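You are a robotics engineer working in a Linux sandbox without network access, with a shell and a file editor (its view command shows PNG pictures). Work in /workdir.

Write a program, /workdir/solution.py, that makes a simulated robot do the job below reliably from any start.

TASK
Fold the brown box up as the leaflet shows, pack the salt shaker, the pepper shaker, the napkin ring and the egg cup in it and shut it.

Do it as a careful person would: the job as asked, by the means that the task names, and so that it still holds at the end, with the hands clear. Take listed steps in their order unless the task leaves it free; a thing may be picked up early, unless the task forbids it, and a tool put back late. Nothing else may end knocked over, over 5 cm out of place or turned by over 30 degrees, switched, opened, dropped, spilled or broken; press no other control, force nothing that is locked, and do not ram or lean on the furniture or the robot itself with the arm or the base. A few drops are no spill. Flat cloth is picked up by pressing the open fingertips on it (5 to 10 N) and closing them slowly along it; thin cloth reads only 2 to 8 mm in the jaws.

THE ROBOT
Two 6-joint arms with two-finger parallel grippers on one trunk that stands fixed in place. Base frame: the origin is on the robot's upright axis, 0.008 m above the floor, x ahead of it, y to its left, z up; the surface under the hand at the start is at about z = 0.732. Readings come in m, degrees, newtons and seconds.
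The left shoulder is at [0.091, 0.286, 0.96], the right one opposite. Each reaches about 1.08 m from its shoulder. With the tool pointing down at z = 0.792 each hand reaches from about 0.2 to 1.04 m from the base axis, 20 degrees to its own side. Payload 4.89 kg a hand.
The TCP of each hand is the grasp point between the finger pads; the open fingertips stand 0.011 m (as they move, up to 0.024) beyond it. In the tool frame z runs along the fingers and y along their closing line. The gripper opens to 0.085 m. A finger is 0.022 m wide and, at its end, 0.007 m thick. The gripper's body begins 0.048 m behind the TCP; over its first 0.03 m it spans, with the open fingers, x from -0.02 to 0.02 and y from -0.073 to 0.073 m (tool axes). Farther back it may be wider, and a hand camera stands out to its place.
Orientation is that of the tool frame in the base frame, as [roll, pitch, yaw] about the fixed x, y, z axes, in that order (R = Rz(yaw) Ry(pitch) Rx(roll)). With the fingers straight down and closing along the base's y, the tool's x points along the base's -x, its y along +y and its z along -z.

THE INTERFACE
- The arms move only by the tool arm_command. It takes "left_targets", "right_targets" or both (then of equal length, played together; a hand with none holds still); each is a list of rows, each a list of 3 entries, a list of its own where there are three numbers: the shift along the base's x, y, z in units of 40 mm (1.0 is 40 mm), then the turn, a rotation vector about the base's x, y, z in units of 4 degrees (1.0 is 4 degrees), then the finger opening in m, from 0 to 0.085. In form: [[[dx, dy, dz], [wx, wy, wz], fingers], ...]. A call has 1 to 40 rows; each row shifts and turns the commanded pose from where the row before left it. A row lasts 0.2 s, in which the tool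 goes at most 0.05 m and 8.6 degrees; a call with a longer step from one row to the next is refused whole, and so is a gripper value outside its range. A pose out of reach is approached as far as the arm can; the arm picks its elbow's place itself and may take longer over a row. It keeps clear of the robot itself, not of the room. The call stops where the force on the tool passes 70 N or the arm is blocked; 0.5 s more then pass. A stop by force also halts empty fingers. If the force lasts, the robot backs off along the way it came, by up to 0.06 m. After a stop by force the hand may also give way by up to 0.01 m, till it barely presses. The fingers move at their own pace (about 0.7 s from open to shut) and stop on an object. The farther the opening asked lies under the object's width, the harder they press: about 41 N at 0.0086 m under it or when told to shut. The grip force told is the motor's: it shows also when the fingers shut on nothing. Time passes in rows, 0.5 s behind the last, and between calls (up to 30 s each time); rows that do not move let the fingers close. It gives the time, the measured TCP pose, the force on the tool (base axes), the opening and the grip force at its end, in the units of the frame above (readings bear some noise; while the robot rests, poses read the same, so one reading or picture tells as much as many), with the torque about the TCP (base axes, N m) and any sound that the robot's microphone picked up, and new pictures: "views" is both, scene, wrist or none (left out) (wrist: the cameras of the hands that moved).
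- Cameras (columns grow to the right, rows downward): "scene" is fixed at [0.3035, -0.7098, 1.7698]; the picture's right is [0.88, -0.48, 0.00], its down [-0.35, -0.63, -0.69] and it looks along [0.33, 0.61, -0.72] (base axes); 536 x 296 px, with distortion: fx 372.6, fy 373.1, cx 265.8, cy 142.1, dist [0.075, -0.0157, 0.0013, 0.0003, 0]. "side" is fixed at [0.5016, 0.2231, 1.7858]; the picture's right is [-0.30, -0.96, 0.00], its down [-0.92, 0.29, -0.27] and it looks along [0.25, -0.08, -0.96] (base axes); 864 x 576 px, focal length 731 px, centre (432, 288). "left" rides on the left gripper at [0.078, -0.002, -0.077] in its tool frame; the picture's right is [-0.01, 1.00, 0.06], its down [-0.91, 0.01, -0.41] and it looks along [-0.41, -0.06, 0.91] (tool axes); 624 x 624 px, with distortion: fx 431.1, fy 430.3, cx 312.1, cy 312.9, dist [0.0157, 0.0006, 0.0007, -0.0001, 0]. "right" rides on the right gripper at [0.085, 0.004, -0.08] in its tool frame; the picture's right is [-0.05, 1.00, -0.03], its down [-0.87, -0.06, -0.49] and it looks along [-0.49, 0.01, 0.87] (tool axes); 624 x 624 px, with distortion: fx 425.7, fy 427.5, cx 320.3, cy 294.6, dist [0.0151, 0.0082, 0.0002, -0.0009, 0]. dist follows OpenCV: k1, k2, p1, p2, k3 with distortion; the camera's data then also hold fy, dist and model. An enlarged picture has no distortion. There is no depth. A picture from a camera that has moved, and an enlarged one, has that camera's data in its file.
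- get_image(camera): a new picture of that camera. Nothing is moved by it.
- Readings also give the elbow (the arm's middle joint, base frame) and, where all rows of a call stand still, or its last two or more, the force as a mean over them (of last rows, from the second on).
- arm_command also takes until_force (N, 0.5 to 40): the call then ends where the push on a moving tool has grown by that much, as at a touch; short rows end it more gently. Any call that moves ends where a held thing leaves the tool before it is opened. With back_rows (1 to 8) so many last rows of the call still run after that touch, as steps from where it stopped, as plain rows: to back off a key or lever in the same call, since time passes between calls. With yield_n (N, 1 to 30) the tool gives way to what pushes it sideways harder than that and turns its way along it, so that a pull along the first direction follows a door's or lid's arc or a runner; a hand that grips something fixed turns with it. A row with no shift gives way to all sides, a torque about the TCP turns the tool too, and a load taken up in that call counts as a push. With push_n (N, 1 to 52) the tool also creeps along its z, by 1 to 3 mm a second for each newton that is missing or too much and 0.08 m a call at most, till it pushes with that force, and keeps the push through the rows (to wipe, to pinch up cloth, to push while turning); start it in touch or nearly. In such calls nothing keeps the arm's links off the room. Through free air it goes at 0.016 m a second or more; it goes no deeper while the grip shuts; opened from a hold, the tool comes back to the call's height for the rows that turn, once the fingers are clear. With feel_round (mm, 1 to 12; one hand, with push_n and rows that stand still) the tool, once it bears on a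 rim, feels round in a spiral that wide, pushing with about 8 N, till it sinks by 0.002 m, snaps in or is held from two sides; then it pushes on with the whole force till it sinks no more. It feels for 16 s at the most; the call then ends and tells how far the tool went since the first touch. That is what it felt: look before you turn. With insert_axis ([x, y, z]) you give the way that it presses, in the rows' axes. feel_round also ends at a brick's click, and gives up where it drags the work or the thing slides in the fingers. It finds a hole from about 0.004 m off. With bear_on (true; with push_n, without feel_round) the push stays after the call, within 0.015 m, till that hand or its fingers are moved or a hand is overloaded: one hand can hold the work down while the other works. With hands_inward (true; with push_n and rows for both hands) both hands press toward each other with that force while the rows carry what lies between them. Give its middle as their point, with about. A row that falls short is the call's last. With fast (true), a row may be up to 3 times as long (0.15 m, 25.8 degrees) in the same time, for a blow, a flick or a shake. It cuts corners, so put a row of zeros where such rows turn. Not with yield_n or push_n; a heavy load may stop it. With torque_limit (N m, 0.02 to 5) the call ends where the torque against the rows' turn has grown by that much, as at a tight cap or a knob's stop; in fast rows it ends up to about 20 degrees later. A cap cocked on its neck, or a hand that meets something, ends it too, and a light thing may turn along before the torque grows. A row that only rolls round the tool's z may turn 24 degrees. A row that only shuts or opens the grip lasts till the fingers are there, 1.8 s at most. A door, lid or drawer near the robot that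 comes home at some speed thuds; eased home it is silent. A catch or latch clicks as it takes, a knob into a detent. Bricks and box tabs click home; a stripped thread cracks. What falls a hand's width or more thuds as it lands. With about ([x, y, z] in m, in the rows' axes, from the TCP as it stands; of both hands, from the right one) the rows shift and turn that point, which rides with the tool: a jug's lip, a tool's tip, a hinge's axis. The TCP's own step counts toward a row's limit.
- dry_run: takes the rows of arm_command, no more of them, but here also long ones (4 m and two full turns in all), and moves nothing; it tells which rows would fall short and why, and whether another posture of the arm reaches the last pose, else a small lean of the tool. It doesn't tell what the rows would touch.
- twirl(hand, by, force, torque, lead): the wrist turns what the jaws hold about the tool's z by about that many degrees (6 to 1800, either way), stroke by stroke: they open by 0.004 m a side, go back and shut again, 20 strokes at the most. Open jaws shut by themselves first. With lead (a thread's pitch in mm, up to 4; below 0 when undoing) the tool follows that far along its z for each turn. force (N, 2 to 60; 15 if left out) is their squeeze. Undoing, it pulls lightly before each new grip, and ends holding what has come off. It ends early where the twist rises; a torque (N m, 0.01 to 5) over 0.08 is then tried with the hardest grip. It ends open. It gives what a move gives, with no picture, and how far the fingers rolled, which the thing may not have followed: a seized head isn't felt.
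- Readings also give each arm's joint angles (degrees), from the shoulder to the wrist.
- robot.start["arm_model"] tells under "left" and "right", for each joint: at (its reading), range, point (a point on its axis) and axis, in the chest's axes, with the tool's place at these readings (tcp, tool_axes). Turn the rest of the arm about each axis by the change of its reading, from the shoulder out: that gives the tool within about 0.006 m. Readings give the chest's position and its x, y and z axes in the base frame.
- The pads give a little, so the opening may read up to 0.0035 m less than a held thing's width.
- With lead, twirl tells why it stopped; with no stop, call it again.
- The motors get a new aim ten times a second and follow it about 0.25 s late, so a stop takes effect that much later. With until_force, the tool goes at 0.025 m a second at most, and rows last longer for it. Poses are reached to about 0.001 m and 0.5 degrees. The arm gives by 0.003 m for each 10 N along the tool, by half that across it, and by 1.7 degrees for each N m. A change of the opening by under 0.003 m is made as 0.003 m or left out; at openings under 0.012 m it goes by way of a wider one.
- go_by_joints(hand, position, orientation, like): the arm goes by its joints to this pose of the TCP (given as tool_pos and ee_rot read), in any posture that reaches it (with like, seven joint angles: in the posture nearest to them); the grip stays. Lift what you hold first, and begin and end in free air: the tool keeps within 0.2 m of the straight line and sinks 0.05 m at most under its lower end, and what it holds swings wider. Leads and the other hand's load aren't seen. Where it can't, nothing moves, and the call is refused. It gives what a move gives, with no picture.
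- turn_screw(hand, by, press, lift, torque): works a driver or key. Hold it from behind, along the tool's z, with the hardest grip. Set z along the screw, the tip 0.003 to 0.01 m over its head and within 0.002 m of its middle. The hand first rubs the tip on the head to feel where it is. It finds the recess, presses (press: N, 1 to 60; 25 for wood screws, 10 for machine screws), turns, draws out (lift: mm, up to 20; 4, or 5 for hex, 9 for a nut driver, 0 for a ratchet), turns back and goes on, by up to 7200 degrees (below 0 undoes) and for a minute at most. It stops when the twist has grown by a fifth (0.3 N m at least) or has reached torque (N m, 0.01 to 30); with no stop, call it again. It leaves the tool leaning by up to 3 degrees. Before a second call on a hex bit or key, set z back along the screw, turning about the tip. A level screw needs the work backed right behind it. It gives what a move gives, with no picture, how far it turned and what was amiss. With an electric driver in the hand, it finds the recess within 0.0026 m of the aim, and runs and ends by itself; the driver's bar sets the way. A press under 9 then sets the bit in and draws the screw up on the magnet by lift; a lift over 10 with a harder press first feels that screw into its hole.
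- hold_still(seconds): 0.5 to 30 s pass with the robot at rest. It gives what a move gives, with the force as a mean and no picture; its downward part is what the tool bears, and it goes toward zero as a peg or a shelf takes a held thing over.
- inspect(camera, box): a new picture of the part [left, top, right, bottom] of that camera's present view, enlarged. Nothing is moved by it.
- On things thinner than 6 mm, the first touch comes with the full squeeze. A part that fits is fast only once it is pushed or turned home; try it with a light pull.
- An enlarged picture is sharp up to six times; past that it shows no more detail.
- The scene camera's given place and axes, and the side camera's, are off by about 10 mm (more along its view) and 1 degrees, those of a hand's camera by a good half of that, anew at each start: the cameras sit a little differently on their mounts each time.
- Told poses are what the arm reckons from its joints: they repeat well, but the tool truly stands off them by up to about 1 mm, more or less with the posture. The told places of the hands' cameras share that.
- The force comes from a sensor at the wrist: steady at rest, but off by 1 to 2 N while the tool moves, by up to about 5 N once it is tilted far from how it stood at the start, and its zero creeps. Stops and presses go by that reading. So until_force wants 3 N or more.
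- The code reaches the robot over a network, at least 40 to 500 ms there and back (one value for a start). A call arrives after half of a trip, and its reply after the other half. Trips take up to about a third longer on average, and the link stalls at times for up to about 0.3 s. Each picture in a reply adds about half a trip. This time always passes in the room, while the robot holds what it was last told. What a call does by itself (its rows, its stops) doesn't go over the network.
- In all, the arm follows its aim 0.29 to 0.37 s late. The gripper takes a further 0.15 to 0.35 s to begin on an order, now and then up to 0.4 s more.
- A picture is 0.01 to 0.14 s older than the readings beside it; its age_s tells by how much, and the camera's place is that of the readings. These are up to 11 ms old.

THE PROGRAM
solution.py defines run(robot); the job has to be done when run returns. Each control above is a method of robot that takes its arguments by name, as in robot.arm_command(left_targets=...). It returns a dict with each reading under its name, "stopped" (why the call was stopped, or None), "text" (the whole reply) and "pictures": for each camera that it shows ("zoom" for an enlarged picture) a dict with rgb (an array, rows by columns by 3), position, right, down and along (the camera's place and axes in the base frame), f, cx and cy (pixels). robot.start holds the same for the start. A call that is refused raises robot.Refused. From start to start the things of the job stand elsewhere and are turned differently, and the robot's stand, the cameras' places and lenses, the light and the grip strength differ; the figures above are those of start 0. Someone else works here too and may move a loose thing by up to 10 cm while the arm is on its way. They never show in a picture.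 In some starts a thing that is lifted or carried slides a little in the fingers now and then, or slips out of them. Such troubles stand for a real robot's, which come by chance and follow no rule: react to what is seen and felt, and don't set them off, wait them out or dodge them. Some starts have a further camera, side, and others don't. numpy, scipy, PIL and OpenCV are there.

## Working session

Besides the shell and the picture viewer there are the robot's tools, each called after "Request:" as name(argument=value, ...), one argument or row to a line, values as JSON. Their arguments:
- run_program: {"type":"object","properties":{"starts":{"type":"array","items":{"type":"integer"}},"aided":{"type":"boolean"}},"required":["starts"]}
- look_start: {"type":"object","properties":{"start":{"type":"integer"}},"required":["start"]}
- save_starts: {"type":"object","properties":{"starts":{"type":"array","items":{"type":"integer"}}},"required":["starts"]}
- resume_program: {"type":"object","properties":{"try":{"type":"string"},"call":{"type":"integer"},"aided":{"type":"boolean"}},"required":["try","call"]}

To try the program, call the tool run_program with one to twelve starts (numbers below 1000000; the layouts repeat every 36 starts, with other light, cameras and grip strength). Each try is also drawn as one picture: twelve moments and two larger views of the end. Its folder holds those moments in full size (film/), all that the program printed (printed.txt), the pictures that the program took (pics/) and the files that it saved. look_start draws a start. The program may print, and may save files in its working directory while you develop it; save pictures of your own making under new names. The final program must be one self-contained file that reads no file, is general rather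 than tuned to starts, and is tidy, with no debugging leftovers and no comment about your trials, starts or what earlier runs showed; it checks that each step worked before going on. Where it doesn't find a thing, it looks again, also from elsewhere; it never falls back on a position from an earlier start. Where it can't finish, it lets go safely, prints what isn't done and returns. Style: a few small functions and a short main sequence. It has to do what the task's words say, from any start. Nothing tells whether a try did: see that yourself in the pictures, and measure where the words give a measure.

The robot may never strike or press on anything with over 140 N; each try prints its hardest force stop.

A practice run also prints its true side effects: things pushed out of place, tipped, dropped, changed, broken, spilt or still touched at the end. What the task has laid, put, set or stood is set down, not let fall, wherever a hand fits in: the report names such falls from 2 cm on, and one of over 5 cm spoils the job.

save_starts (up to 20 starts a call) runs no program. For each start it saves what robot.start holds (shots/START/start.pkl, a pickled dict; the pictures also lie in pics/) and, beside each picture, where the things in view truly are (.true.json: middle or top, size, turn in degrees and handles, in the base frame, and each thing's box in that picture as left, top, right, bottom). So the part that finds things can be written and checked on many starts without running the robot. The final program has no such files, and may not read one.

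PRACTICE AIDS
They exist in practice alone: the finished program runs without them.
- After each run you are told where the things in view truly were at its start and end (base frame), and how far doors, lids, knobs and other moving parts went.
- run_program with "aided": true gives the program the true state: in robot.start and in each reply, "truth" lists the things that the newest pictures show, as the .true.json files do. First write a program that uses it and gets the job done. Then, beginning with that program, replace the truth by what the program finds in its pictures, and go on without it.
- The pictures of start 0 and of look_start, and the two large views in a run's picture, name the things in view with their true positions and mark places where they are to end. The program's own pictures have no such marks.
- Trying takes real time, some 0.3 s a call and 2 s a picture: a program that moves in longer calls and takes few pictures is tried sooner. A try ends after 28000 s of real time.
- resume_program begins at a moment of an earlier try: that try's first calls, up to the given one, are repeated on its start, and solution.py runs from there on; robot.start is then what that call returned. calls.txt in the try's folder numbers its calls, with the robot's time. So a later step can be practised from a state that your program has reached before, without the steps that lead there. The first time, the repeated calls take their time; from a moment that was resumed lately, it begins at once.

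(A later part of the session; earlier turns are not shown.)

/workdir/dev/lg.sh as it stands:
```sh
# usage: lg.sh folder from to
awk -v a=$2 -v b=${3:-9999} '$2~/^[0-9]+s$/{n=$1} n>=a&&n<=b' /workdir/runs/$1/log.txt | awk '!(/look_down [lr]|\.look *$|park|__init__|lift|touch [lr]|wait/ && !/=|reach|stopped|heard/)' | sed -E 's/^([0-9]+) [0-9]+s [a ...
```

Request:
run_program(
  starts=[9,10,0,12,28,31,13,23],
  aided=true,
)

```text
start 9: the program ran to its end; ended at 981 s after 437 calls; force stops 0; side effects: none; picture: runs/036_start9/film.png
truly, at the start (base frame, m): brown box middle [0.61, 0.053, 0.748], turned 149.0 degrees; salt shaker middle [0.474, 0.343, 0.767], turned -99.0 degrees; brown box inside top [0.609, 0.052, 0.75], turned 149.0 degrees; pepper shaker middle [0.706, 0.452, 0.767], turned 112.0 degrees; napkin ring middle [0.592, 0.304, 0.761], turned 31.0 degrees; egg cup middle [0.665, 0.333, 0.768], turned 60.0 degrees; brown box back wall middle [0.551, -0.044, 0.748], turned to -0.0 degrees (shut 90.0, open 0.0); brown box left back ear middle [0.653, -0.104, 0.748], turned to 0.0 degrees (shut 90.0, open 0.0); brown box right back ear middle [0.45, 0.017, 0.748], turned to 0.0 degrees (shut 90.0, open 0.0); brown box lid middle [0.496, -0.137, 0.748], turned to 0.0 degrees (shut 90.0, open 0.0); brown box left side middle [0.711, -0.008, 0.748], turned to 0.0 degrees (shut 90.0, open 0.0); brown box right side middle [0.508, 0.114, 0.748], turned to 0.0 degrees (shut 90.0, open 0.0); brown box left lid wing middle [0.586, -0.195, 0.748], turned to 0.0 degrees (shut 90.0, open 0.0); brown box right lid wing middle [0.402, -0.084, 0.748], turned to 0.0 degrees (shut 90.0, open 0.0); brown box front wall middle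 [0.668, 0.15, 0.748], turned to -0.0 degrees (shut 90.0, open 0.0); brown box lid flap middle [0.442, -0.225, 0.748], turned to 0.0 degrees (shut 90.0, open 0.0)
truly, at the end (base frame, m): brown box middle [0.758, 0.007, 0.748], turned 89.0 degrees; salt shaker middle [0.771, -0.029, 0.77], turned -142.0 degrees; brown box inside top [0.756, 0.007, 0.75], turned 89.0 degrees; pepper shaker middle [0.711, 0.047, 0.77], turned 138.0 degrees; napkin ring middle [0.772, 0.046, 0.764], turned -85.0 degrees; egg cup middle [0.709, -0.027, 0.771], turned 29.0 degrees; brown box lid flap middle [0.465, 0.014, 0.828], turned to 69.1 degrees (shut 90.0, open 0.0); brown box left lid wing middle [0.543, -0.073, 0.799], turned to 95.6 degrees (shut 90.0, open 0.0); brown box right lid wing middle [0.547, 0.097, 0.799], turned to 95.2 degrees (shut 90.0, open 0.0); brown box lid middle [0.541, 0.012, 0.778], turned to 18.3 degrees (shut 90.0, open 0.0); brown box left back ear middle [0.67, -0.053, 0.775], turned to 84.7 degrees (shut 90.0, open 0.0); brown box right back ear middle [0.674, 0.071, 0.775], turned to 86.6 degrees (shut 90.0, open 0.0); brown box back wall middle [0.644, 0.01, 0.749], turned to 1.9 degrees (shut 90.0, open 0.0); brown box left side middle [0.756, -0.084, 0.775], turned to 90.4 degrees (shut 90.0, open 0.0); brown box right side middle [0.76, 0.099, 0.775], turned to 90.4 degrees (shut 90.0, open 0.0)
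truly, parts that move: brown box back wall turns from 90 (shut) to 0 (open) degrees: -0 at the start, -1 to 81.4 on the way, 1.9 at the end; brown box left back ear turns from 90 (shut) to 0 (open) degrees: 0 at the start, -37.8 to 143.2 on the way, 84.7 at the end; brown box right back ear turns from 90 (shut) to 0 (open) degrees: 0 at the start, -38.6 to 146.8 on the way, 86.6 at the end; brown box lid turns from 90 (shut) to 0 (open) degrees: 0 at the start, -2.4 to 56.8 on the way, 18.3 at the end; brown box left side turns from 90 (shut) to 0 (open) degrees: 0 at the start, 0 to 149.1 on the way, 90.4 at the end; brown box right side turns from 90 (shut) to 0 (open) degrees: 0 at the start, 0 to 149.3 on the way, 90.4 at the end; brown box left lid wing turns from 90 (shut) to 0 (open) degrees: 0 at the start, 0 to 160.9 on the way, 95.6 at the end; brown box right lid wing turns from 90 (shut) to 0 (open) degrees: 0 at the start, 0 to 160.4 on the way, 95.2 at the end

start 10: the program ran to its end; ended at 699 s after 318 calls; force stops 0; side effects: none; picture: runs/036_start10/film.png
truly, at the start (base frame, m): brown box middle [0.663, 0.088, 0.738], turned 66.0 degrees; salt shaker middle [0.807, 0.335, 0.758], turned -12.0 degrees; brown box inside top [0.661, 0.089, 0.74], turned 66.0 degrees; pepper shaker middle [1.06, 0.265, 0.758], turned -127.0 degrees; napkin ring middle [0.75, 0.354, 0.751], turned 154.0 degrees; egg cup middle [0.629, 0.345, 0.756], turned 65.0 degrees; brown box right lid wing middle [0.501, 0.278, 0.738], turned to 0.0 degrees (shut 90.0, open 0.0); brown box right back ear middle [0.608, 0.242, 0.738], turned to 0.0 degrees (shut 90.0, open 0.0); brown box lid middle [0.46, 0.178, 0.738], turned to -0.0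 degrees (shut 90.0, open 0.0); brown box lid flap middle [0.366, 0.221, 0.738], turned to -0.0 degrees (shut 90.0, open 0.0); brown box left side middle [0.615, -0.02, 0.738], turned to 0.0 degrees (shut 90.0, open 0.0); brown box back wall middle [0.559, 0.135, 0.738], turned to -0.0 degrees (shut 90.0, open 0.0); brown box left back ear middle [0.512, 0.026, 0.738], turned to 0.0 degrees (shut 90.0, open 0.0); brown box right side middle [0.711, 0.196, 0.738], turned to -0.0 degrees (shut 90.0, open 0.0); brown box left front ear middle [0.717, -0.065, 0.738], turned to -0.0 degrees (shut 90.0, open 0.0); brown box left lid wing middle [0.414, 0.082, 0.738], turned to 0.0 degrees (shut 90.0, open 0.0)
truly, at the end (base frame, m): brown box middle [0.562, -0.001, 0.738], turned 89.0 degrees; salt shaker middle [0.581, -0.035, 0.761], turned -62.0 degrees; brown box inside top [0.56, -0.001, 0.74], turned 89.0 degrees; pepper shaker middle [1.138, 0.321, 0.758], turned -126.0 degrees; napkin ring middle [0.75, 0.354, 0.751], turned 154.0 degrees; egg cup middle [0.629, 0.345, 0.756], turned 65.0 degrees; brown box right side middle [0.563, 0.091, 0.765], turned to 89.9 degrees (shut 90.0, open 0.0); brown box right front ear middle [0.646, 0.06, 0.765], turned to 89.6 degrees (shut 90.0, open 0.0); brown box right back ear middle [0.478, 0.063, 0.765], turned to 86.2 degrees (shut 90.0, open 0.0); brown box wall top middle [0.645, -0.003, 0.792], turned to 79.2 degrees (shut 90.0, open 0.0); brown box inner wall middle [0.641, -0.002, 0.766], turned to 99.9 degrees (shut 90.0, open 0.0); brown box front wall middle [0.648, -0.003, 0.765], turned to 89.6 degrees (shut 90.0, open 0.0); brown box right lid wing middle [0.349, 0.088, 0.795], turned to 96.5 degrees (shut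 90.0, open 0.0); brown box back wall middle [0.449, 0.001, 0.746], turned to 16.0 degrees (shut 90.0, open 0.0); brown box left front ear middle [0.644, -0.065, 0.765], turned to 89.6 degrees (shut 90.0, open 0.0); brown box left back ear middle [0.475, -0.062, 0.765], turned to 84.9 degrees (shut 90.0, open 0.0)
truly, parts that move: brown box right lid wing turns from 90 (shut) to 0 (open) degrees: 0 at the start, 0 to 161.5 on the way, 96.5 at the end; brown box right back ear turns from 90 (shut) to 0 (open) degrees: 0 at the start, -33.1 to 146.7 on the way, 86.2 at the end; brown box lid turns from 90 (shut) to 0 (open) degrees: -0 at the start, -2.5 to 4.8 on the way, -1.1 at the end; brown box lid flap turns from 90 (shut) to 0 (open) degrees: -0 at the start, -0 to 101.3 on the way, 57.9 at the end; brown box left side turns from 90 (shut) to 0 (open) degrees: 0 at the start, 0 to 148.7 on the way, 88.7 at the end; brown box back wall turns from 90 (shut) to 0 (open) degrees: -0 at the start, -1 to 80.7 on the way, 16 at the end; brown box left back ear turns from 90 (shut) to 0 (open) degrees: 0 at the start, -36.1 to 145.2 on the way, 84.9 at the end; brown box right side turns from 90 (shut) to 0 (open) degrees: -0 at the start, -0 to 148 on the way, 89.9 at the end

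start 0: the program ran to its end; ended at 395 s after 198 calls; force stops 0; side effects: none; picture: runs/036_start0/film.png
truly, at the start (base frame, m): brown box middle [0.678, 0.05, 0.733], turned 131.0 degrees; salt shaker middle [0.945, 0.232, 0.752], turned 50.0 degrees; brown box inside top [0.677, 0.049, 0.735], turned 131.0 degrees; pepper shaker middle [1.005, 0.279, 0.752], turned -73.0 degrees; napkin ring middle [0.899, 0.373, 0.746], turned 93.0 degrees; egg cup middle [0.862, 0.454, 0.751], turned 172.0 degrees; brown box lid middle [0.51, -0.094, 0.733], turned to 0.0 degrees (shut 90.0, open 0.0); brown box back wall middle [0.592, -0.024, 0.733], turned to -0.0 degrees (shut 90.0, open 0.0); brown box left lid wing middle [0.577, -0.178, 0.733], turned to 0.0 degrees (shut 90.0, open 0.0); brown box left back ear middle [0.669, -0.113, 0.733], turned to 0.0 degrees (shut 90.0, open 0.0); brown box right lid wing middle [0.437, -0.014, 0.733], turned to 0.0 degrees (shut 90.0, open 0.0); brown box right back ear middle [0.516, 0.067, 0.733], turned to 0.0 degrees (shut 90.0, open 0.0); brown box lid flap middle [0.431, -0.161, 0.733], turned to 0.0 degrees (shut 90.0, open 0.0); brown box left side middle [0.755, -0.04, 0.733], turned to 0.0 degrees (shut 90.0, open 0.0); brown box right side middle [0.601, 0.14, 0.733], turned to 0.0 degrees (shut 90.0, open 0.0); brown box front wall middle [0.764, 0.124, 0.733], turned to -0.0 degrees (shut 90.0, open 0.0)
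truly, at the end (base frame, m): brown box middle [0.566, -0.006, 0.734], turned 86.0 degrees; salt shaker middle [0.945, 0.232, 0.752], turned 50.0 degrees; brown box inside top [0.565, -0.006, 0.736], turned 86.0 degrees; pepper shaker middle [1.005, 0.279, 0.752], turned -73.0 degrees; napkin ring middle [0.899, 0.373, 0.746], turned 93.0 degrees; egg cup middle [0.862, 0.454, 0.751], turned 172.0 degrees; brown box right front ear middle [0.66, 0.053, 0.763], turned to 80.1 degrees (shut 90.0, open 0.0); brown box left front ear middle [0.655, -0.079, 0.761], turned to 67.9 degrees (shut 90.0, open 0.0); brown box front wall middle [0.679, -0.015, 0.734], turned to 0.6 degrees (shut 90.0, open 0.0); brown box right side middle [0.574, 0.088, 0.761], turned to 83.3 degrees (shut 90.0, open 0.0); brown box wall top middle [0.709, -0.017, 0.734], turned to 4.9 degrees (shut 90.0, open 0.0); brown box inner wall middle [0.736, -0.019, 0.745], turned to 20.0 degrees (shut 90.0, open 0.0); brown box left side middle [0.559, -0.098, 0.761], turned to 87.5 degrees (shut 90.0, open 0.0); brown box right back ear middle [0.464, 0.106, 0.76], turned to -18.8 degrees (shut 90.0, open 0.0); brown box back wall middle [0.453, 0.003, 0.735], turned to -0.9 degrees (shut 90.0, open 0.0); brown box left back ear middle [0.447, -0.096, 0.761], turned to -13.3 degrees (shut 90.0, open 0.0)
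truly, parts that move: brown box lid turns from 90 (shut) to 0 (open) degrees: 0 at the start, -0.1 to 0 on the way, -0.1 at the end; brown box back wall turns from 90 (shut) to 0 (open) degrees: -0 at the start, -1.7 to 0.1 on the way, -0.9 at the end; brown box left lid wing turns from 90 (shut) to 0 (open) degrees: 0 at the start, 0 to 0 on the way, 0 at the end; brown box left back ear turns from 90 (shut) to 0 (open) degrees: 0 at the start, -28.5 to 0 on the way, -13.3 at the end; brown box right lid wing turns from 90 (shut) to 0 (open) degrees: 0 at the start, 0 to 0 on the way, 0 at the end; brown box right back ear turns from 90 (shut) to 0 (open) degrees: 0 at the start, -38.8 to 0 on the way, -18.8 at the end; brown box lid flap turns from 90 (shut) to 0 (open) degrees: 0 at the start, 0 to 0 on the way, -0 at the end; brown box left side turns from 90 (shut) to 0 (open) degrees: 0 at the start, 0 to 147 on the way, 87.5 at the end

start 12: the program ran to its end; ended at 927 s after 384 calls; force stops 0; side effects: none; picture: runs/036_start12/film.png
truly, at the start (base frame, m): brown box middle [0.643, 0.268, 0.734], turned 82.0 degrees; salt shaker middle [0.886, 0.399, 0.752], turned 173.0 degrees; brown box inside top [0.642, 0.269, 0.735], turned 82.0 degrees; pepper shaker middle [0.48, 0.486, 0.752], turned 95.0 degrees; napkin ring middle [0.747, 0.481, 0.747], turned 11.0 degrees; egg cup middle [0.657, 0.507, 0.752], turned -58.0 degrees; brown box left back ear middle [0.516, 0.167, 0.734], turned to 0.0 degrees (shut 90.0, open 0.0); brown box right lid wing middle [0.436, 0.406, 0.734], turned to 0.0 degrees (shut 90.0, open 0.0); brown box left side middle [0.627, 0.151, 0.734], turned to 0.0 degrees (shut 90.0, open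 0.0); brown box lid flap middle [0.322, 0.313, 0.734], turned to -0.0 degrees (shut 90.0, open 0.0); brown box lid middle [0.424, 0.299, 0.734], turned to 0.0 degrees (shut 90.0, open 0.0); brown box left lid wing middle [0.406, 0.193, 0.734], turned to 0.0 degrees (shut 90.0, open 0.0); brown box left front ear middle [0.739, 0.136, 0.734], turned to -0.0 degrees (shut 90.0, open 0.0); brown box back wall middle [0.531, 0.284, 0.734], turned to -0.0 degrees (shut 90.0, open 0.0); brown box right back ear middle [0.548, 0.401, 0.734], turned to 0.0 degrees (shut 90.0, open 0.0); brown box front wall middle [0.756, 0.253, 0.734], turned to -0.0 degrees (shut 90.0, open 0.0)
truly, at the end (base frame, m): brown box middle [0.564, 0.005, 0.734], turned 91.0 degrees; salt shaker middle [0.61, 0.003, 0.755], turned 153.0 degrees; pepper shaker middle [0.585, 0.041, 0.755], turned 56.0 degrees; napkin ring middle [0.523, -0.029, 0.75], turned -20.0 degrees; egg cup middle [0.524, 0.041, 0.755], turned -32.0 degrees; brown box right lid wing middle [0.559, 0.09, 0.766], turned to 95.8 degrees (shut 90.0, open 0.0); brown box left lid wing middle [0.562, -0.081, 0.766], turned to 94.0 degrees (shut 90.0, open 0.0); brown box right side middle [0.563, 0.096, 0.76], turned to 90.0 degrees (shut 90.0, open 0.0); brown box left side middle [0.566, -0.087, 0.76], turned to 89.3 degrees (shut 90.0, open 0.0); brown box lid middle [0.557, 0.005, 0.787], turned to 92.3 degrees (shut 90.0, open 0.0); brown box left back ear middle [0.482, -0.059, 0.761], turned to 89.7 degrees (shut 90.0, open 0.0); brown box right back ear middle [0.48, 0.065, 0.76], turned to 89.5 degrees (shut 90.0, open 0.0); brown box back wall middle [0.477, 0.003, 0.76], turned to 87.6 degrees (shut 90.0, open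 0.0); brown box wall top middle [0.648, 0.006, 0.788], turned to 78.8 degrees (shut 90.0, open 0.0); brown box right front ear middle [0.647, 0.068, 0.76], turned to 89.6 degrees (shut 90.0, open 0.0); brown box left front ear middle [0.649, -0.056, 0.761], turned to 89.6 degrees (shut 90.0, open 0.0)
truly, parts that move: brown box left back ear turns from 90 (shut) to 0 (open) degrees: 0 at the start, -27.9 to 147.3 on the way, 89.7 at the end; brown box right lid wing turns from 90 (shut) to 0 (open) degrees: 0 at the start, 0 to 161 on the way, 95.8 at the end; brown box left side turns from 90 (shut) to 0 (open) degrees: 0 at the start, 0 to 146.9 on the way, 89.3 at the end; brown box lid flap turns from 90 (shut) to 0 (open) degrees: -0 at the start, -0 to 100.9 on the way, 87.5 at the end; brown box lid turns from 90 (shut) to 0 (open) degrees: 0 at the start, -1.8 to 92.3 on the way, 92.3 at the end; brown box left lid wing turns from 90 (shut) to 0 (open) degrees: 0 at the start, 0 to 158.1 on the way, 94 at the end; brown box left front ear turns from 90 (shut) to 0 (open) degrees: -0 at the start, -27.9 to 142.4 on the way, 89.6 at the end; brown box back wall turns from 90 (shut) to 0 (open) degrees: -0 at the start, -0.7 to 90.5 on the way, 87.6 at the end

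start 28: the program ran to its end; ended at 831 s after 384 calls; force stops 0; side effects: none; picture: runs/036_start28/film.png
truly, at the start (base frame, m): brown box middle [0.624, 0.052, 0.743], turned 169.0 degrees; salt shaker middle [0.595, 0.341, 0.761], turned -135.0 degrees; brown box inside top [0.624, 0.05, 0.745], turned 169.0 degrees; pepper shaker middle [0.714, 0.292, 0.761], turned 70.0 degrees; napkin ring middle [0.799, 0.351, 0.755], turned -37.0 degrees; egg cup middle [0.884, 0.268, 0.761], turned 129.0 degrees; brown box lid middle [0.584, -0.166, 0.743], turned to 0.0 degrees (shut 90.0, open 0.0); brown box back wall middle [0.603, -0.059, 0.743], turned to -0.0 degrees (shut 90.0, open 0.0); brown box right lid wing middle [0.477, -0.149, 0.743], turned to 0.0 degrees (shut 90.0, open 0.0); brown box right back ear middle [0.488, -0.037, 0.743], turned to 0.0 degrees (shut 90.0, open 0.0); brown box lid flap middle [0.564, -0.267, 0.743], turned to 0.0 degrees (shut 90.0, open 0.0); brown box left lid wing middle [0.689, -0.189, 0.743], turned to 0.0 degrees (shut 90.0, open 0.0); brown box left back ear middle [0.72, -0.08, 0.743], turned to 0.0 degrees (shut 90.0, open 0.0); brown box right side middle [0.508, 0.074, 0.743], turned to 0.0 degrees (shut 90.0, open 0.0); brown box right front ear middle [0.529, 0.184, 0.743], turned to -0.0 degrees (shut 90.0, open 0.0); brown box left side middle [0.74, 0.03, 0.743], turned to 0.0 degrees (shut 90.0, open 0.0)
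truly, at the end (base frame, m): brown box middle [0.562, 0.003, 0.743], turned 90.0 degrees; salt shaker middle [0.582, -0.03, 0.764], turned 175.0 degrees; brown box inside top [0.56, 0.003, 0.745], turned 90.0 degrees; pepper shaker middle [0.584, 0.039, 0.764], turned 30.0 degrees; napkin ring middle [0.522, 0.041, 0.758], turned -37.0 degrees; egg cup middle [0.521, -0.031, 0.764], turned 99.0 degrees; brown box right lid wing middle [0.558, 0.088, 0.775], turned to 96.0 degrees (shut 90.0, open 0.0); brown box left lid wing middle [0.558, -0.081, 0.775], turned to 95.9 degrees (shut 90.0, open 0.0); brown box right side middle [0.562, 0.095, 0.77], turned to 89.9 degrees (shut 90.0, open 0.0); brown box left side middle [0.562, -0.088, 0.77], turned to 89.3 degrees (shut 90.0, open 0.0); brown box lid middle [0.555, 0.003, 0.796], turned to 92.7 degrees (shut 90.0, open 0.0); brown box left back ear middle [0.478, -0.059, 0.77], turned to 89.5 degrees (shut 90.0, open 0.0); brown box right back ear middle [0.479, 0.066, 0.77], turned to 89.5 degrees (shut 90.0, open 0.0); brown box back wall middle [0.474, 0.004, 0.77], turned to 87.6 degrees (shut 90.0, open 0.0); brown box wall top middle [0.645, 0.003, 0.797], turned to 78.2 degrees (shut 90.0, open 0.0); brown box right front ear middle [0.646, 0.065, 0.77], turned to 89.6 degrees (shut 90.0, open 0.0)
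truly, parts that move: brown box lid turns from 90 (shut) to 0 (open) degrees: 0 at the start, -1.8 to 92.7 on the way, 92.7 at the end; brown box back wall turns from 90 (shut) to 0 (open) degrees: -0 at the start, -1 to 90.5 on the way, 87.6 at the end; brown box right lid wing turns from 90 (shut) to 0 (open) degrees: 0 at the start, 0 to 161 on the way, 96 at the end; brown box right back ear turns from 90 (shut) to 0 (open) degrees: 0 at the start, -48 to 148.6 on the way, 89.5 at the end; brown box lid flap turns from 90 (shut) to 0 (open) degrees: 0 at the start, 0 to 100.5 on the way, 87.1 at the end; brown box left lid wing turns from 90 (shut) to 0 (open) degrees: 0 at the start, 0 to 160.8 on the way, 95.9 at the end; brown box left back ear turns from 90 (shut) to 0 (open) degrees: 0 at the start, -41.2 to 145.5 on the way, 89.5 at the end; brown box right side turns from 90 (shut) to 0 (open) degrees: 0 at the start, 0 to 151.7 on the way, 89.9 at the end

start 31: the program ran to its end; ended at 946 s after 414 calls; force stops 0; side effects: none; picture: runs/036_start31/film.png
truly, at the start (base frame, m): brown box middle [0.708, 0.079, 0.748], turned 160.0 degrees; salt shaker middle [0.967, 0.287, 0.766], turned 8.0 degrees; brown box inside top [0.707, 0.078, 0.749], turned 160.0 degrees; pepper shaker middle [0.764, 0.305, 0.766], turned 172.0 degrees; napkin ring middle [0.794, 0.424, 0.761], turned 111.0 degrees; egg cup middle [0.847, 0.263, 0.766], turned -39.0 degrees; brown box lid middle [0.632, -0.129, 0.748], turned to 0.0 degrees (shut 90.0, open 0.0); brown box left lid wing middle [0.732, -0.169, 0.748], turned to 0.0 degrees (shut 90.0, open 0.0); brown box lid flap middle [0.597, -0.226, 0.748], turned to 0.0 degrees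 (shut 90.0, open 0.0); brown box back wall middle [0.669, -0.027, 0.748], turned to -0.0 degrees (shut 90.0, open 0.0); brown box right lid wing middle [0.53, -0.095, 0.748], turned to 0.0 degrees (shut 90.0, open 0.0); brown box left back ear middle [0.78, -0.067, 0.748], turned to 0.0 degrees (shut 90.0, open 0.0); brown box right back ear middle [0.558, 0.014, 0.748], turned to 0.0 degrees (shut 90.0, open 0.0); brown box right front ear middle [0.635, 0.225, 0.748], turned to -0.0 degrees (shut 90.0, open 0.0); brown box left side middle [0.819, 0.039, 0.748], turned to 0.0 degrees (shut 90.0, open 0.0); brown box right side middle [0.597, 0.12, 0.748], turned to 0.0 degrees (shut 90.0, open 0.0)
truly, at the end (base frame, m): brown box middle [0.56, 0.006, 0.748], turned 85.0 degrees; salt shaker middle [0.722, 0.086, 0.766], turned -23.0 degrees; brown box inside top [0.559, 0.006, 0.749], turned 85.0 degrees; pepper shaker middle [0.586, 0.039, 0.769], turned -147.0 degrees; napkin ring middle [0.794, 0.424, 0.761], turned 111.0 degrees; egg cup middle [0.847, 0.263, 0.766], turned -39.0 degrees; brown box wall top middle [0.644, 0.0, 0.801], turned to 88.3 degrees (shut 90.0, open 0.0); brown box right front ear middle [0.649, 0.062, 0.774], turned to 89.6 degrees (shut 90.0, open 0.0); brown box inner wall middle [0.64, 0.0, 0.775], turned to 91.0 degrees (shut 90.0, open 0.0); brown box front wall middle [0.647, -0.001, 0.774], turned to 89.5 degrees (shut 90.0, open 0.0); brown box right side middle [0.568, 0.098, 0.774], turned to 89.8 degrees (shut 90.0, open 0.0); brown box left front ear middle [0.639, -0.063, 0.775], turned to 89.6 degrees (shut 90.0, open 0.0); brown box right back ear middle [0.48, 0.075, 0.774], turned to 85.7 degrees (shut 90.0,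 open 0.0); brown box left side middle [0.553, -0.085, 0.774], turned to 89.1 degrees (shut 90.0, open 0.0); brown box left back ear middle [0.471, -0.049, 0.775], turned to 86.7 degrees (shut 90.0, open 0.0); brown box back wall middle [0.449, 0.015, 0.758], turned to 21.9 degrees (shut 90.0, open 0.0)
truly, parts that move: brown box lid turns from 90 (shut) to 0 (open) degrees: 0 at the start, -2 to 1.8 on the way, -1.2 at the end; brown box left lid wing turns from 90 (shut) to 0 (open) degrees: 0 at the start, 0 to 162.8 on the way, 97.4 at the end; brown box lid flap turns from 90 (shut) to 0 (open) degrees: 0 at the start, 0 to 102.2 on the way, 58.5 at the end; brown box back wall turns from 90 (shut) to 0 (open) degrees: -0 at the start, -1.6 to 84.9 on the way, 21.9 at the end; brown box right lid wing turns from 90 (shut) to 0 (open) degrees: 0 at the start, 0 to 160.5 on the way, 96 at the end; brown box left back ear turns from 90 (shut) to 0 (open) degrees: 0 at the start, -38.6 to 147.7 on the way, 86.7 at the end; brown box right back ear turns from 90 (shut) to 0 (open) degrees: 0 at the start, -35.9 to 146.9 on the way, 85.7 at the end; brown box right front ear turns from 90 (shut) to 0 (open) degrees: -0 at the start, -36 to 143.5 on the way, 89.6 at the end

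start 13: the program ran to its end; ended at 969 s after 427 calls; force stops 0; side effects: none; picture: runs/036_start13/film.png
truly, at the start (base frame, m): brown box middle [0.786, 0.041, 0.734], turned 158.0 degrees; salt shaker middle [0.996, 0.148, 0.752], turned 99.0 degrees; brown box inside top [0.786, 0.039, 0.736], turned 158.0 degrees; pepper shaker middle [0.973, 0.218, 0.752], turned 127.0 degrees; napkin ring middle [0.854, 0.272, 0.747], turned 132.0 degrees; egg cup middle [0.707, 0.286, 0.752], turned -170.0 degrees; brown box right lid wing middle [0.603, -0.128, 0.734], turned to 0.0 degrees (shut 90.0, open 0.0); brown box right back ear middle [0.635, -0.02, 0.734], turned to 0.0 degrees (shut 90.0, open 0.0); brown box lid middle [0.704, -0.165, 0.734], turned to 0.0 degrees (shut 90.0, open 0.0); brown box back wall middle [0.744, -0.064, 0.734], turned to -0.0 degrees (shut 90.0, open 0.0); brown box lid flap middle [0.665, -0.261, 0.734], turned to 0.0 degrees (shut 90.0, open 0.0); brown box right side middle [0.677, 0.085, 0.734], turned to 0.0 degrees (shut 90.0, open 0.0); brown box right front ear middle [0.719, 0.189, 0.734], turned to -0.0 degrees (shut 90.0, open 0.0); brown box left lid wing middle [0.802, -0.208, 0.734], turned to 0.0 degrees (shut 90.0, open 0.0); brown box left back ear middle [0.854, -0.108, 0.734], turned to 0.0 degrees (shut 90.0, open 0.0)
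truly, at the end (base frame, m): brown box middle [0.584, -0.03, 0.734], turned 84.0 degrees; salt shaker middle [0.642, -0.037, 0.754], turned 84.0 degrees; brown box inside top [0.582, -0.029, 0.736], turned 84.0 degrees; pepper shaker middle [0.606, 0.005, 0.755], turned 137.0 degrees; napkin ring middle [0.659, 0.121, 0.747], turned 113.0 degrees; egg cup middle [0.707, 0.286, 0.752], turned -170.0 degrees; brown box right lid wing middle [0.392, 0.075, 0.814], turned to 95.8 degrees (shut 90.0, open 0.0); brown box right back ear middle [0.506, 0.04, 0.76], turned to 87.6 degrees (shut 90.0, open 0.0); brown box right side middle [0.593, 0.061, 0.761], turned to 91.5 degrees (shut 90.0, open 0.0); brown box lid middle [0.378, -0.009, 0.794], turned to -1.3 degrees (shut 90.0, open 0.0); brown box back wall middle [0.474, -0.018, 0.747], turned to 27.1 degrees (shut 90.0, open 0.0); brown box lid flap middle [0.303, -0.001, 0.852], turned to 59.2 degrees (shut 90.0, open 0.0); brown box left back ear middle [0.493, -0.084, 0.762], turned to 85.3 degrees (shut 90.0, open 0.0); brown box left lid wing middle [0.375, -0.094, 0.814], turned to 96.1 degrees (shut 90.0, open 0.0); brown box wall top middle [0.667, -0.038, 0.788], turned to 78.9 degrees (shut 90.0, open 0.0); brown box right front ear middle [0.673, 0.023, 0.76], turned to 89.6 degrees (shut 90.0, open 0.0)
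truly, parts that move: brown box right lid wing turns from 90 (shut) to 0 (open) degrees: 0 at the start, 0 to 160.3 on the way, 95.8 at the end; brown box right back ear turns from 90 (shut) to 0 (open) degrees: 0 at the start, -31.6 to 146.2 on the way, 87.6 at the end; brown box lid turns from 90 (shut) to 0 (open) degrees: 0 at the start, -1.8 to 0.7 on the way, -1.3 at the end; brown box back wall turns from 90 (shut) to 0 (open) degrees: -0 at the start, -1.6 to 90 on the way, 27.1 at the end; brown box lid flap turns from 90 (shut) to 0 (open) degrees: 0 at the start, 0 to 103.1 on the way, 59.2 at the end; brown box right side turns from 90 (shut) to 0 (open) degrees: 0 at the start, 0 to 147.7 on the way, 91.5 at the end; brown box right front ear turns from 90 (shut) to 0 (open) degrees: -0 at the start, -31.7 to 143 on the way, 89.6 at the end; brown box left lid wing turns from 90 (shut) to 0 (open) degrees: 0 at the start, 0 to 160.7 on the way, 96.1 at the end

start 23: the program ran to its end; ended at 864 s after 421 calls; force stops 0; side effects: none; picture: runs/036_start23/film.png
truly, at the start (base frame, m): brown box middle [0.737, -0.01, 0.751], turned 79.0 degrees; salt shaker middle [0.749, 0.35, 0.77], turned -28.0 degrees; brown box inside top [0.735, -0.01, 0.753], turned 79.0 degrees; pepper shaker middle [0.748, 0.23, 0.77], turned 117.0 degrees; napkin ring middle [0.836, 0.213, 0.763], turned -23.0 degrees; egg cup middle [0.627, 0.295, 0.768], turned 173.0 degrees; brown box left lid wing middle [0.495, -0.071, 0.751], turned to 0.0 degrees (shut 90.0, open 0.0); brown box left back ear middle [0.603, -0.104, 0.751], turned to 0.0 degrees (shut 90.0, open 0.0); brown box back wall middle [0.626, 0.012, 0.751], turned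 to -0.0 degrees (shut 90.0, open 0.0); brown box lid middle [0.52, 0.034, 0.751], turned to 0.0 degrees (shut 90.0, open 0.0); brown box left side middle [0.713, -0.126, 0.751], turned to 0.0 degrees (shut 90.0, open 0.0); brown box lid flap middle [0.418, 0.054, 0.751], turned to 0.0 degrees (shut 90.0, open 0.0); brown box right lid wing middle [0.538, 0.14, 0.751], turned to 0.0 degrees (shut 90.0, open 0.0); brown box right back ear middle [0.65, 0.128, 0.751], turned to 0.0 degrees (shut 90.0, open 0.0); brown box right side middle [0.76, 0.106, 0.751], turned to 0.0 degrees (shut 90.0, open 0.0); brown box left front ear middle [0.824, -0.148, 0.751], turned to -0.0 degrees (shut 90.0, open 0.0)
truly, at the end (base frame, m): brown box middle [0.569, 0.002, 0.751], turned 87.0 degrees; salt shaker middle [0.59, -0.033, 0.773], turned -56.0 degrees; brown box inside top [0.568, 0.002, 0.753], turned 87.0 degrees; pepper shaker middle [0.594, 0.034, 0.773], turned 156.0 degrees; napkin ring middle [0.531, 0.039, 0.766], turned 6.0 degrees; egg cup middle [0.53, -0.03, 0.771], turned -178.0 degrees; brown box left side middle [0.565, -0.09, 0.778], turned to 88.7 degrees (shut 90.0, open 0.0); brown box right side middle [0.574, 0.094, 0.778], turned to 90.0 degrees (shut 90.0, open 0.0); brown box right back ear middle [0.488, 0.069, 0.778], turned to 86.7 degrees (shut 90.0, open 0.0); brown box left back ear middle [0.481, -0.056, 0.778], turned to 86.4 degrees (shut 90.0, open 0.0); brown box wall top middle [0.653, -0.002, 0.805], turned to 78.8 degrees (shut 90.0, open 0.0); brown box left front ear middle [0.649, -0.065, 0.778], turned to 89.6 degrees (shut 90.0, open 0.0); brown box right front ear middle [0.656, 0.06, 0.778], turned to 89.6 degrees (shut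 90.0, open 0.0); brown box right lid wing middle [0.354, 0.098, 0.791], turned to 96.6 degrees (shut 90.0, open 0.0); brown box left lid wing middle [0.345, -0.071, 0.791], turned to 95.8 degrees (shut 90.0, open 0.0); brown box inner wall middle [0.649, -0.002, 0.779], turned to 100.2 degrees (shut 90.0, open 0.0)
truly, parts that move: brown box left lid wing turns from 90 (shut) to 0 (open) degrees: 0 at the start, 0 to 160.6 on the way, 95.8 at the end; brown box left back ear turns from 90 (shut) to 0 (open) degrees: 0 at the start, -43.5 to 145.9 on the way, 86.4 at the end; brown box back wall turns from 90 (shut) to 0 (open) degrees: -0 at the start, -0.8 to 75.8 on the way, 9.2 at the end; brown box lid turns from 90 (shut) to 0 (open) degrees: 0 at the start, -2.9 to 6.6 on the way, -1.9 at the end; brown box left side turns from 90 (shut) to 0 (open) degrees: 0 at the start, 0 to 150.5 on the way, 88.7 at the end; brown box lid flap turns from 90 (shut) to 0 (open) degrees: 0 at the start, 0 to 100.9 on the way, 66.4 at the end; brown box right lid wing turns from 90 (shut) to 0 (open) degrees: 0 at the start, 0 to 161.7 on the way, 96.6 at the end; brown box right back ear turns from 90 (shut) to 0 (open) degrees: 0 at the start, -44.3 to 147.8 on the way, 86.7 at the end
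```

```bash
cd /workdir; for s in 9 10 0 12 28 31 13 23; do echo "$s: $(grep -h Stopped runs/036_start$s/log.txt)"; done; sh dev/lg.sh 036_start0 90 | cut -c1-150 | tail -90
```

```text
9: Stopped: the lid does not stay shut. Not done: shutting the box.
10: Stopped: the pepper shaker is out of reach. Not done: packing, shutting the box.
0: Stopped: the tabs do not click into their slots. Not done: folding the sides and the front wall, folding the back wall and the lid, packing, shutting the box.
12: 
28: 
31: Stopped: the napkin ring could not be packed. Not done: packing, shutting the box.
13: Stopped: the napkin ring could not be packed. Not done: packing, shutting the box.
23: Stopped: the lid does not stay shut. Not done: shutting the box.
122 fold_ear l 671,47,754.7 w0 F-1,0,0 rfe=85 rs=83 
ear 0.0 1.0
127 prise l 752,4,824.5 w45 F0,0,0 
128 prise l 753,4,741.0 w45 F0,-1,0 
129 prise l 753,4,736.2 w45 F0,1,4 
130 prise l 751,4,736.4 w45 F1,1,2 
131 prise l 743,5,736.3 w45 F3,-1,4 
132 prise l 741,5,736.6 w45 F2,-1,3 
133 prise l 740,5,736.4 w46 F8,-1,0 
edge 1.057875549049264 0.8062952133860768
134 prise l 707,8,785.8 w46 F8,2,8 iw=48 wt=20 
135 prise l 740,5,759.3 w45 F0,0,0 iw=20 wt=5 
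136 roll_front_wall l 776,3,772.4 w0 F0,0,-1 
137 roll_front_wall l 776,3,736.4 w0 F0,0,0 
138 roll_front_wall l 656,10,814.2 w40 F0,0,0 
139 roll_front_wall l 643,11,787.7 w40 F0,-1,0 
140 roll_front_wall l 648,10,752.6 w13 F0,0,0 
142 lock_tabs r 642,-68,817.9 w0 F0,0,1 
143 set_gap l 648,11,753.1 w7 F0,0,-1 
144 lock_tabs r 642,-65,797.4 w0 F0,1,1 
pinch 7.0
145 lock_tabs r 642,-65,794.4 w0 F0,1,1 
146 lock_tabs r 642,-65,791.3 w0 F0,1,1 
147 lock_tabs r 643,-65,790.0 w0 F0,2,5 
148 lock_tabs r 643,-64,789.6 w0 F0,3,8 lfe=82 
149 lock_tabs r 643,-64,787.5 w0 F0,5,13 lfe=80 ls=86 
150 lock_tabs r 643,-64,786.1 w0 F0,6,16 
151 lock_tabs r 643,-65,779.7 w0 F-1,2,9 brown=566,-4,734,86,0 lfe=73 ls=92 
152 lock_tabs r 643,-65,779.6 w0 F-2,-1,15 
153 lock_tabs r 643,-65,779.6 w0 F-4,-2,21 
154 lock_tabs r 644,-66,779.6 w0 F-5,-2,28 bw=-2 
155 lift r 642,-66,833.0 w0 F0,0,0 ls=88 bw=0 
156 set_gap l 648,11,753.3 w3 F0,0,0 
157 lock_tabs r 642,-66,795.8 w0 F0,1,1 
pinch 3.0
158 lock_tabs r 642,-66,793.5 w0 F0,1,1 
159 lock_tabs r 643,-66,790.4 w0 F-1,1,1 
160 lock_tabs r 642,-66,787.5 w0 F0,0,1 
161 lock_tabs r 642,-66,784.2 w0 F-1,1,1 
162 lock_tabs r 642,-66,781.6 w0 F0,1,1 
163 lock_tabs r 642,-66,779.8 w0 F0,2,5 ls=91 
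164 lock_tabs r 643,-65,779.1 w0 F0,4,9 brown=566,-6,734,85,0 
165 lock_tabs r 643,-65,779.1 w0 F-2,2,14 
166 lock_tabs r 643,-65,779.0 w0 F-3,2,20 bw=-2 
167 lock_tabs r 644,-65,779.2 w0 F-4,1,26 brown=566,-6,736,86,1 
168 lift r 643,-66,832.4 w0 F0,1,0 brown=566,-6,734,85,0 ls=88 
169 set_gap l 648,10,752.7 w8 F0,0,0 rfe=82 
170 lock_tabs r 642,-66,796.1 w0 F0,0,1 
pinch 8.1
171 lock_tabs r 642,-66,793.5 w0 F0,0,1 
172 lock_tabs r 642,-66,790.5 w0 F0,1,1 
173 lock_tabs r 642,-66,787.5 w0 F0,1,1 
174 lock_tabs r 642,-66,784.2 w0 F0,1,1 
175 lock_tabs r 642,-66,781.3 w0 F0,1,1 
176 lock_tabs r 642,-66,778.5 w0 F0,0,1 lfe=70 
177 lock_tabs r 642,-66,775.6 w0 F-1,1,1 
178 lock_tabs r 642,-66,772.9 w0 F-1,1,1 lfe=68 
179 lock_tabs r 642,-66,769.7 w0 F-1,0,1 
180 lock_tabs r 642,-67,766.8 w0 F0,0,1 lfe=66 
181 lift r 642,-67,831.9 w0 F0,1,1 lfe=68 
182 set_gap l 648,10,753.0 w0 F0,0,0 
183 lock_tabs r 643,-66,796.8 w0 F0,0,1 
pinch 0.0
184 lock_tabs r 643,-66,793.9 w0 F0,0,1 
185 lock_tabs r 643,-66,791.4 w0 F0,1,1 
186 lock_tabs r 643,-66,787.9 w0 F0,1,1 
187 lock_tabs r 643,-66,785.0 w0 F-1,1,1 
188 lock_tabs r 643,-66,781.9 w0 F-1,0,1 
189 lock_tabs r 643,-66,778.9 w0 F0,1,1 
190 lock_tabs r 643,-66,775.7 w0 F0,0,1 
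191 lock_tabs r 643,-66,773.2 w0 F-1,0,1 
192 lock_tabs r 643,-66,769.8 w0 F-1,1,1 
193 lock_tabs r 643,-66,767.0 w0 F0,0,1 lfe=66 
194 lift r 642,-66,833.0 w0 F0,0,0 lfe=68 
Traceback (most recent call last):
  File "/workdir/dev/sol.py", line 1088, in run
    step(rig, scene)
    ~~~~^^^^^^^^^^^^
  File "/workdir/dev/sol.py", line 823, in fold_tray
    lock_tabs(right, box)
    ~~~~~~~~~^^^^^^^^^^^^
  File "/workdir/dev/sol.py", line 746, in lock_tabs
    raise Failed("the tabs do not click into their slots")
sol.Failed: the tabs do not click into their slots

Stopped: the tabs do not click into their slots. Not done: folding the sides and the front wall, folding the back wall and the lid, packing, shutting 
195 set_gap l 648,10,752.7 w12 F0,0,0 rfe=80 
196 391s give_up l 648,11,863.2 w12 F0,0,0 
197 set_gap r 643,-66,832.7 w12 F0,0,0 
198 395s give_up r 643,-66,943.7 w12 F0,0,1 
```

```bash
cd /workdir; for s in 9 23 12; do echo "== $s"; grep -h "close_lid\|^tray\|^out\|fold_back_wall\|fold_lid l" runs/036_start$s/log.txt | sed -E 's/^([0-9]+) [0-9]+s [a-z_<>]+\./\1 /' | grep -v "park\|hold \|side_grip\|let_go" | awk '/^tray/{t=$0;next} /close_lid/&&t{print t;t=""} {print}' | cut -c1-150 | head -24; done
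```

```text
== 9
196 fold_back_wall l 500,96,804.0 w3 F0,-1,10 brown=536,5,834,92,81 rbe=89 bw=81 lbe=89 
197 wait l 500,96,804.0 w3 F-0,-1,10 r 403,-198,877.0 w0 F-0,-0,-1 
198 fold_back_wall l 564,98,796.2 w3 F-0,-0,-1 brown=608,7,778,91,16 rbe=86 bw=31 lbe=84 
265 610s fold_lid l 453,49,843.7 w0 F1,-0,-0 brown=613,8,748,92,0 
tray [536.6   6.3 746.5] 1.213823782061027 1.2750233600109127
368 close_lid l 212,-0,963.8 w0 F0,0,1 r 651,10,857.5 w0 F0,-1,-1 
369 close_lid r 637,9,781.6 w0 F0,-1,-1 
370 close_lid l 212,-0,813.6 w0 F0,-0,1 
371 close_lid l 493,3,875.4 w0 F-16,1,33 brown=540,5,748,91,0 salt=561,-30,770,-139,0 pepper=498,41,770,141,0 napkin=560,43,764,-82,0 egg=500,-31,771,
372 close_lid r 677,10,917.0 w0 F0,-1,-1 brown=555,6,748,91,0 salt=576,-29,770,-138,0 pepper=512,43,770,141,0 napkin=574,45,764,-82,0 egg=514,-29,771,
373 close_lid l 490,5,828.3 w0 F-1,-0,3 brown=571,6,748,91,0 salt=590,-29,770,-139,0 pepper=524,43,770,141,0 napkin=587,45,764,-82,0 egg=526,-29,771,3
374 close_lid r 600,8,898.3 w70 F1,0,1 brown=610,7,748,91,0 salt=628,-29,770,-140,0 pepper=562,44,770,141,0 napkin=626,45,764,-82,0 egg=564,-29,771,31
375 close_lid r 601,8,863.5 w70 F2,0,2 brown=613,7,748,91,0 salt=630,-29,770,-140,0 pepper=564,44,770,141,0 egg=566,-29,771,31,0 l=52 bw=46 lf=142 rbe
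376 close_lid l 465,5,857.9 w0 F-1,-0,1 brown=616,7,748,91,0 salt=632,-29,770,-140,0 pepper=566,44,770,141,0 napkin=629,46,764,-82,0 egg=568,-29,771,3
377 close_lid l 401,3,856.0 w85 F0,0,1 pepper=569,46,770,140,0 napkin=632,47,764,-83,0 egg=569,-27,771,30,0 l=27 
378 close_lid l 437,4,783.0 w85 F-2,0,1 brown=694,11,748,91,0 salt=708,-25,770,-141,0 pepper=645,49,770,140,0 napkin=707,50,764,-83,0 egg=646,-25,771,
379 close_lid r 576,8,814.0 w70 F0,-1,-1 brown=696,11,748,91,0 salt=711,-25,770,-140,0 pepper=647,49,770,140,0 napkin=709,50,764,-83,0 egg=648,-24,771
380 close_lid r 583,8,807.3 w70 F0,0,0 
381 wait l 437,4,783.0 w85 F-1,0,1 r 583,8,807.3 w70 F0,0,0 
382 close_lid r 583,8,826.9 w70 F0,0,-1 
383 close_lid l 418,4,783.0 w85 F0,-0,0 l=23 bw=17 lf=73 
384 close_lid l 418,4,882.9 w85 F-1,0,1 r 583,8,926.8 w70 F0,-0,-0 
out [np.float32(4350.9766), np.float32(6586.71)]
tray [526.8  12.6 746.5] 1.4132162384200222 8.87590743825642
== 23
194 fold_back_wall l 653,88,807.2 w3 F0,-1,11 brown=684,-4,835,88,76 bw=76 lbe=88 
195 wait l 653,88,807.1 w3 F0,-1,12 r 532,-198,877.9 w0 F-0,-0,-1 
196 fold_back_wall l 716,86,797.5 w3 F-0,0,-2 brown=751,-7,776,87,10 bw=29 lbe=86 
263 554s fold_lid l 602,45,845.5 w0 F0,1,0 brown=754,-6,751,87,0 
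tray [569.8   1.8 748.6] -3.107820299271564 0.6579217802849
352 close_lid l 247,19,965.8 w0 F1,0,1 r 683,-4,858.5 w0 F0,-1,0 
353 close_lid r 668,-3,782.3 w0 F1,-0,0 
354 close_lid l 247,19,816.2 w0 F0,0,1 l=-2 
355 close_lid l 531,4,863.4 w0 F0,0,2 
356 close_lid r 708,-5,919.0 w0 F-0,-1,-1 
357 close_lid l 524,4,830.5 w0 F0,0,2 
358 close_lid r 632,-1,898.9 w71 F-0,-0,-1 
359 close_lid r 631,-1,863.8 w71 F0,0,-1 
360 close_lid l 499,5,860.4 w0 F0,-0,1 
361 close_lid l 436,9,859.1 w85 F1,-0,0 
362 close_lid l 472,6,785.0 w85 F0,0,0 
363 close_lid r 608,0,815.6 w71 F-0,-1,0 
364 close_lid r 614,-1,808.5 w71 F-1,-0,-1 
365 wait l 472,6,785.0 w85 F0,0,0 r 614,-1,808.5 w71 F-1,0,-1 
366 close_lid r 614,-1,828.0 w71 F-0,-0,-3 
367 close_lid l 452,8,785.1 w85 F1,-0,1 
368 close_lid l 452,8,885.8 w85 F0,-0,0 r 614,-1,928.5 w71 F-1,1,-2 
out [np.float32(4615.3647), np.float32(4631.5356)]
tray [569.2   2.3 748.6] -2.900333083120012 0.2266601548148124
== 12
204 fold_back_wall l 606,99,787.2 w3 F1,0,3 brown=635,9,820,91,90 rbe=90 bw=90 lbe=90 
205 wait l 605,99,787.3 w3 F1,0,3 r 504,-196,863.9 w0 F-1,0,0 
206 fold_back_wall l 668,100,783.1 w3 F-1,1,4 brown=712,10,770,91,25 rbe=87 bw=36 lbe=86 
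276 675s fold_lid l 557,52,830.3 w0 F1,-1,-1 brown=721,10,734,91,0 
tray [559.6   4.6 732.9] 0.7656291421638339 0.8510147630673216
365 close_lid l 235,0,950.1 w0 F1,-1,0 r 676,7,843.1 w0 F-0,-1,-0 
366 close_lid r 660,6,767.6 w0 F1,-0,-0 
367 close_lid l 236,1,799.8 w0 F1,-1,1 
368 close_lid l 520,4,847.2 w0 F-0,-0,2 brown=563,5,734,91,0 salt=608,4,755,153,0 pepper=583,41,755,56,0 napkin=522,-29,750,-20,0 egg=524,42,755,-32,0
369 close_lid r 701,7,903.7 w0 F0,-1,-1 rbe=90 lbe=90 
370 close_lid l 514,4,814.8 w0 F1,0,4 l=54 
371 close_lid r 624,5,883.3 w70 F2,-0,-0 
372 close_lid r 624,6,849.1 w70 F1,-1,1 l=60 
373 close_lid l 488,4,843.9 w0 F0,-1,0 
374 close_lid l 425,3,842.7 w85 F0,-1,1 
375 close_lid l 461,4,769.3 w85 F1,-0,0 
376 close_lid r 601,5,800.7 w71 F2,-0,1 brown=561,5,734,91,0 salt=606,3,755,153,0 pepper=581,41,755,56,0 napkin=520,-29,750,-20,0 egg=521,41,755,-32,0
377 close_lid r 607,5,793.2 w70 F1,-1,2 brown=564,5,734,91,0 salt=610,3,755,153,0 pepper=585,41,755,56,0 napkin=523,-29,750,-20,0 egg=524,41,755,-32,0
378 wait l 461,4,769.4 w85 F1,-0,0 r 607,5,792.8 w70 F0,-1,1 
379 close_lid r 607,5,812.5 w70 F-0,-1,0 
380 close_lid l 442,4,769.1 w85 F1,0,1 
381 close_lid l 441,3,869.4 w85 F1,-1,0 r 606,5,912.7 w70 F0,0,-0 
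out [np.float32(0.0), np.float32(0.0)]
```

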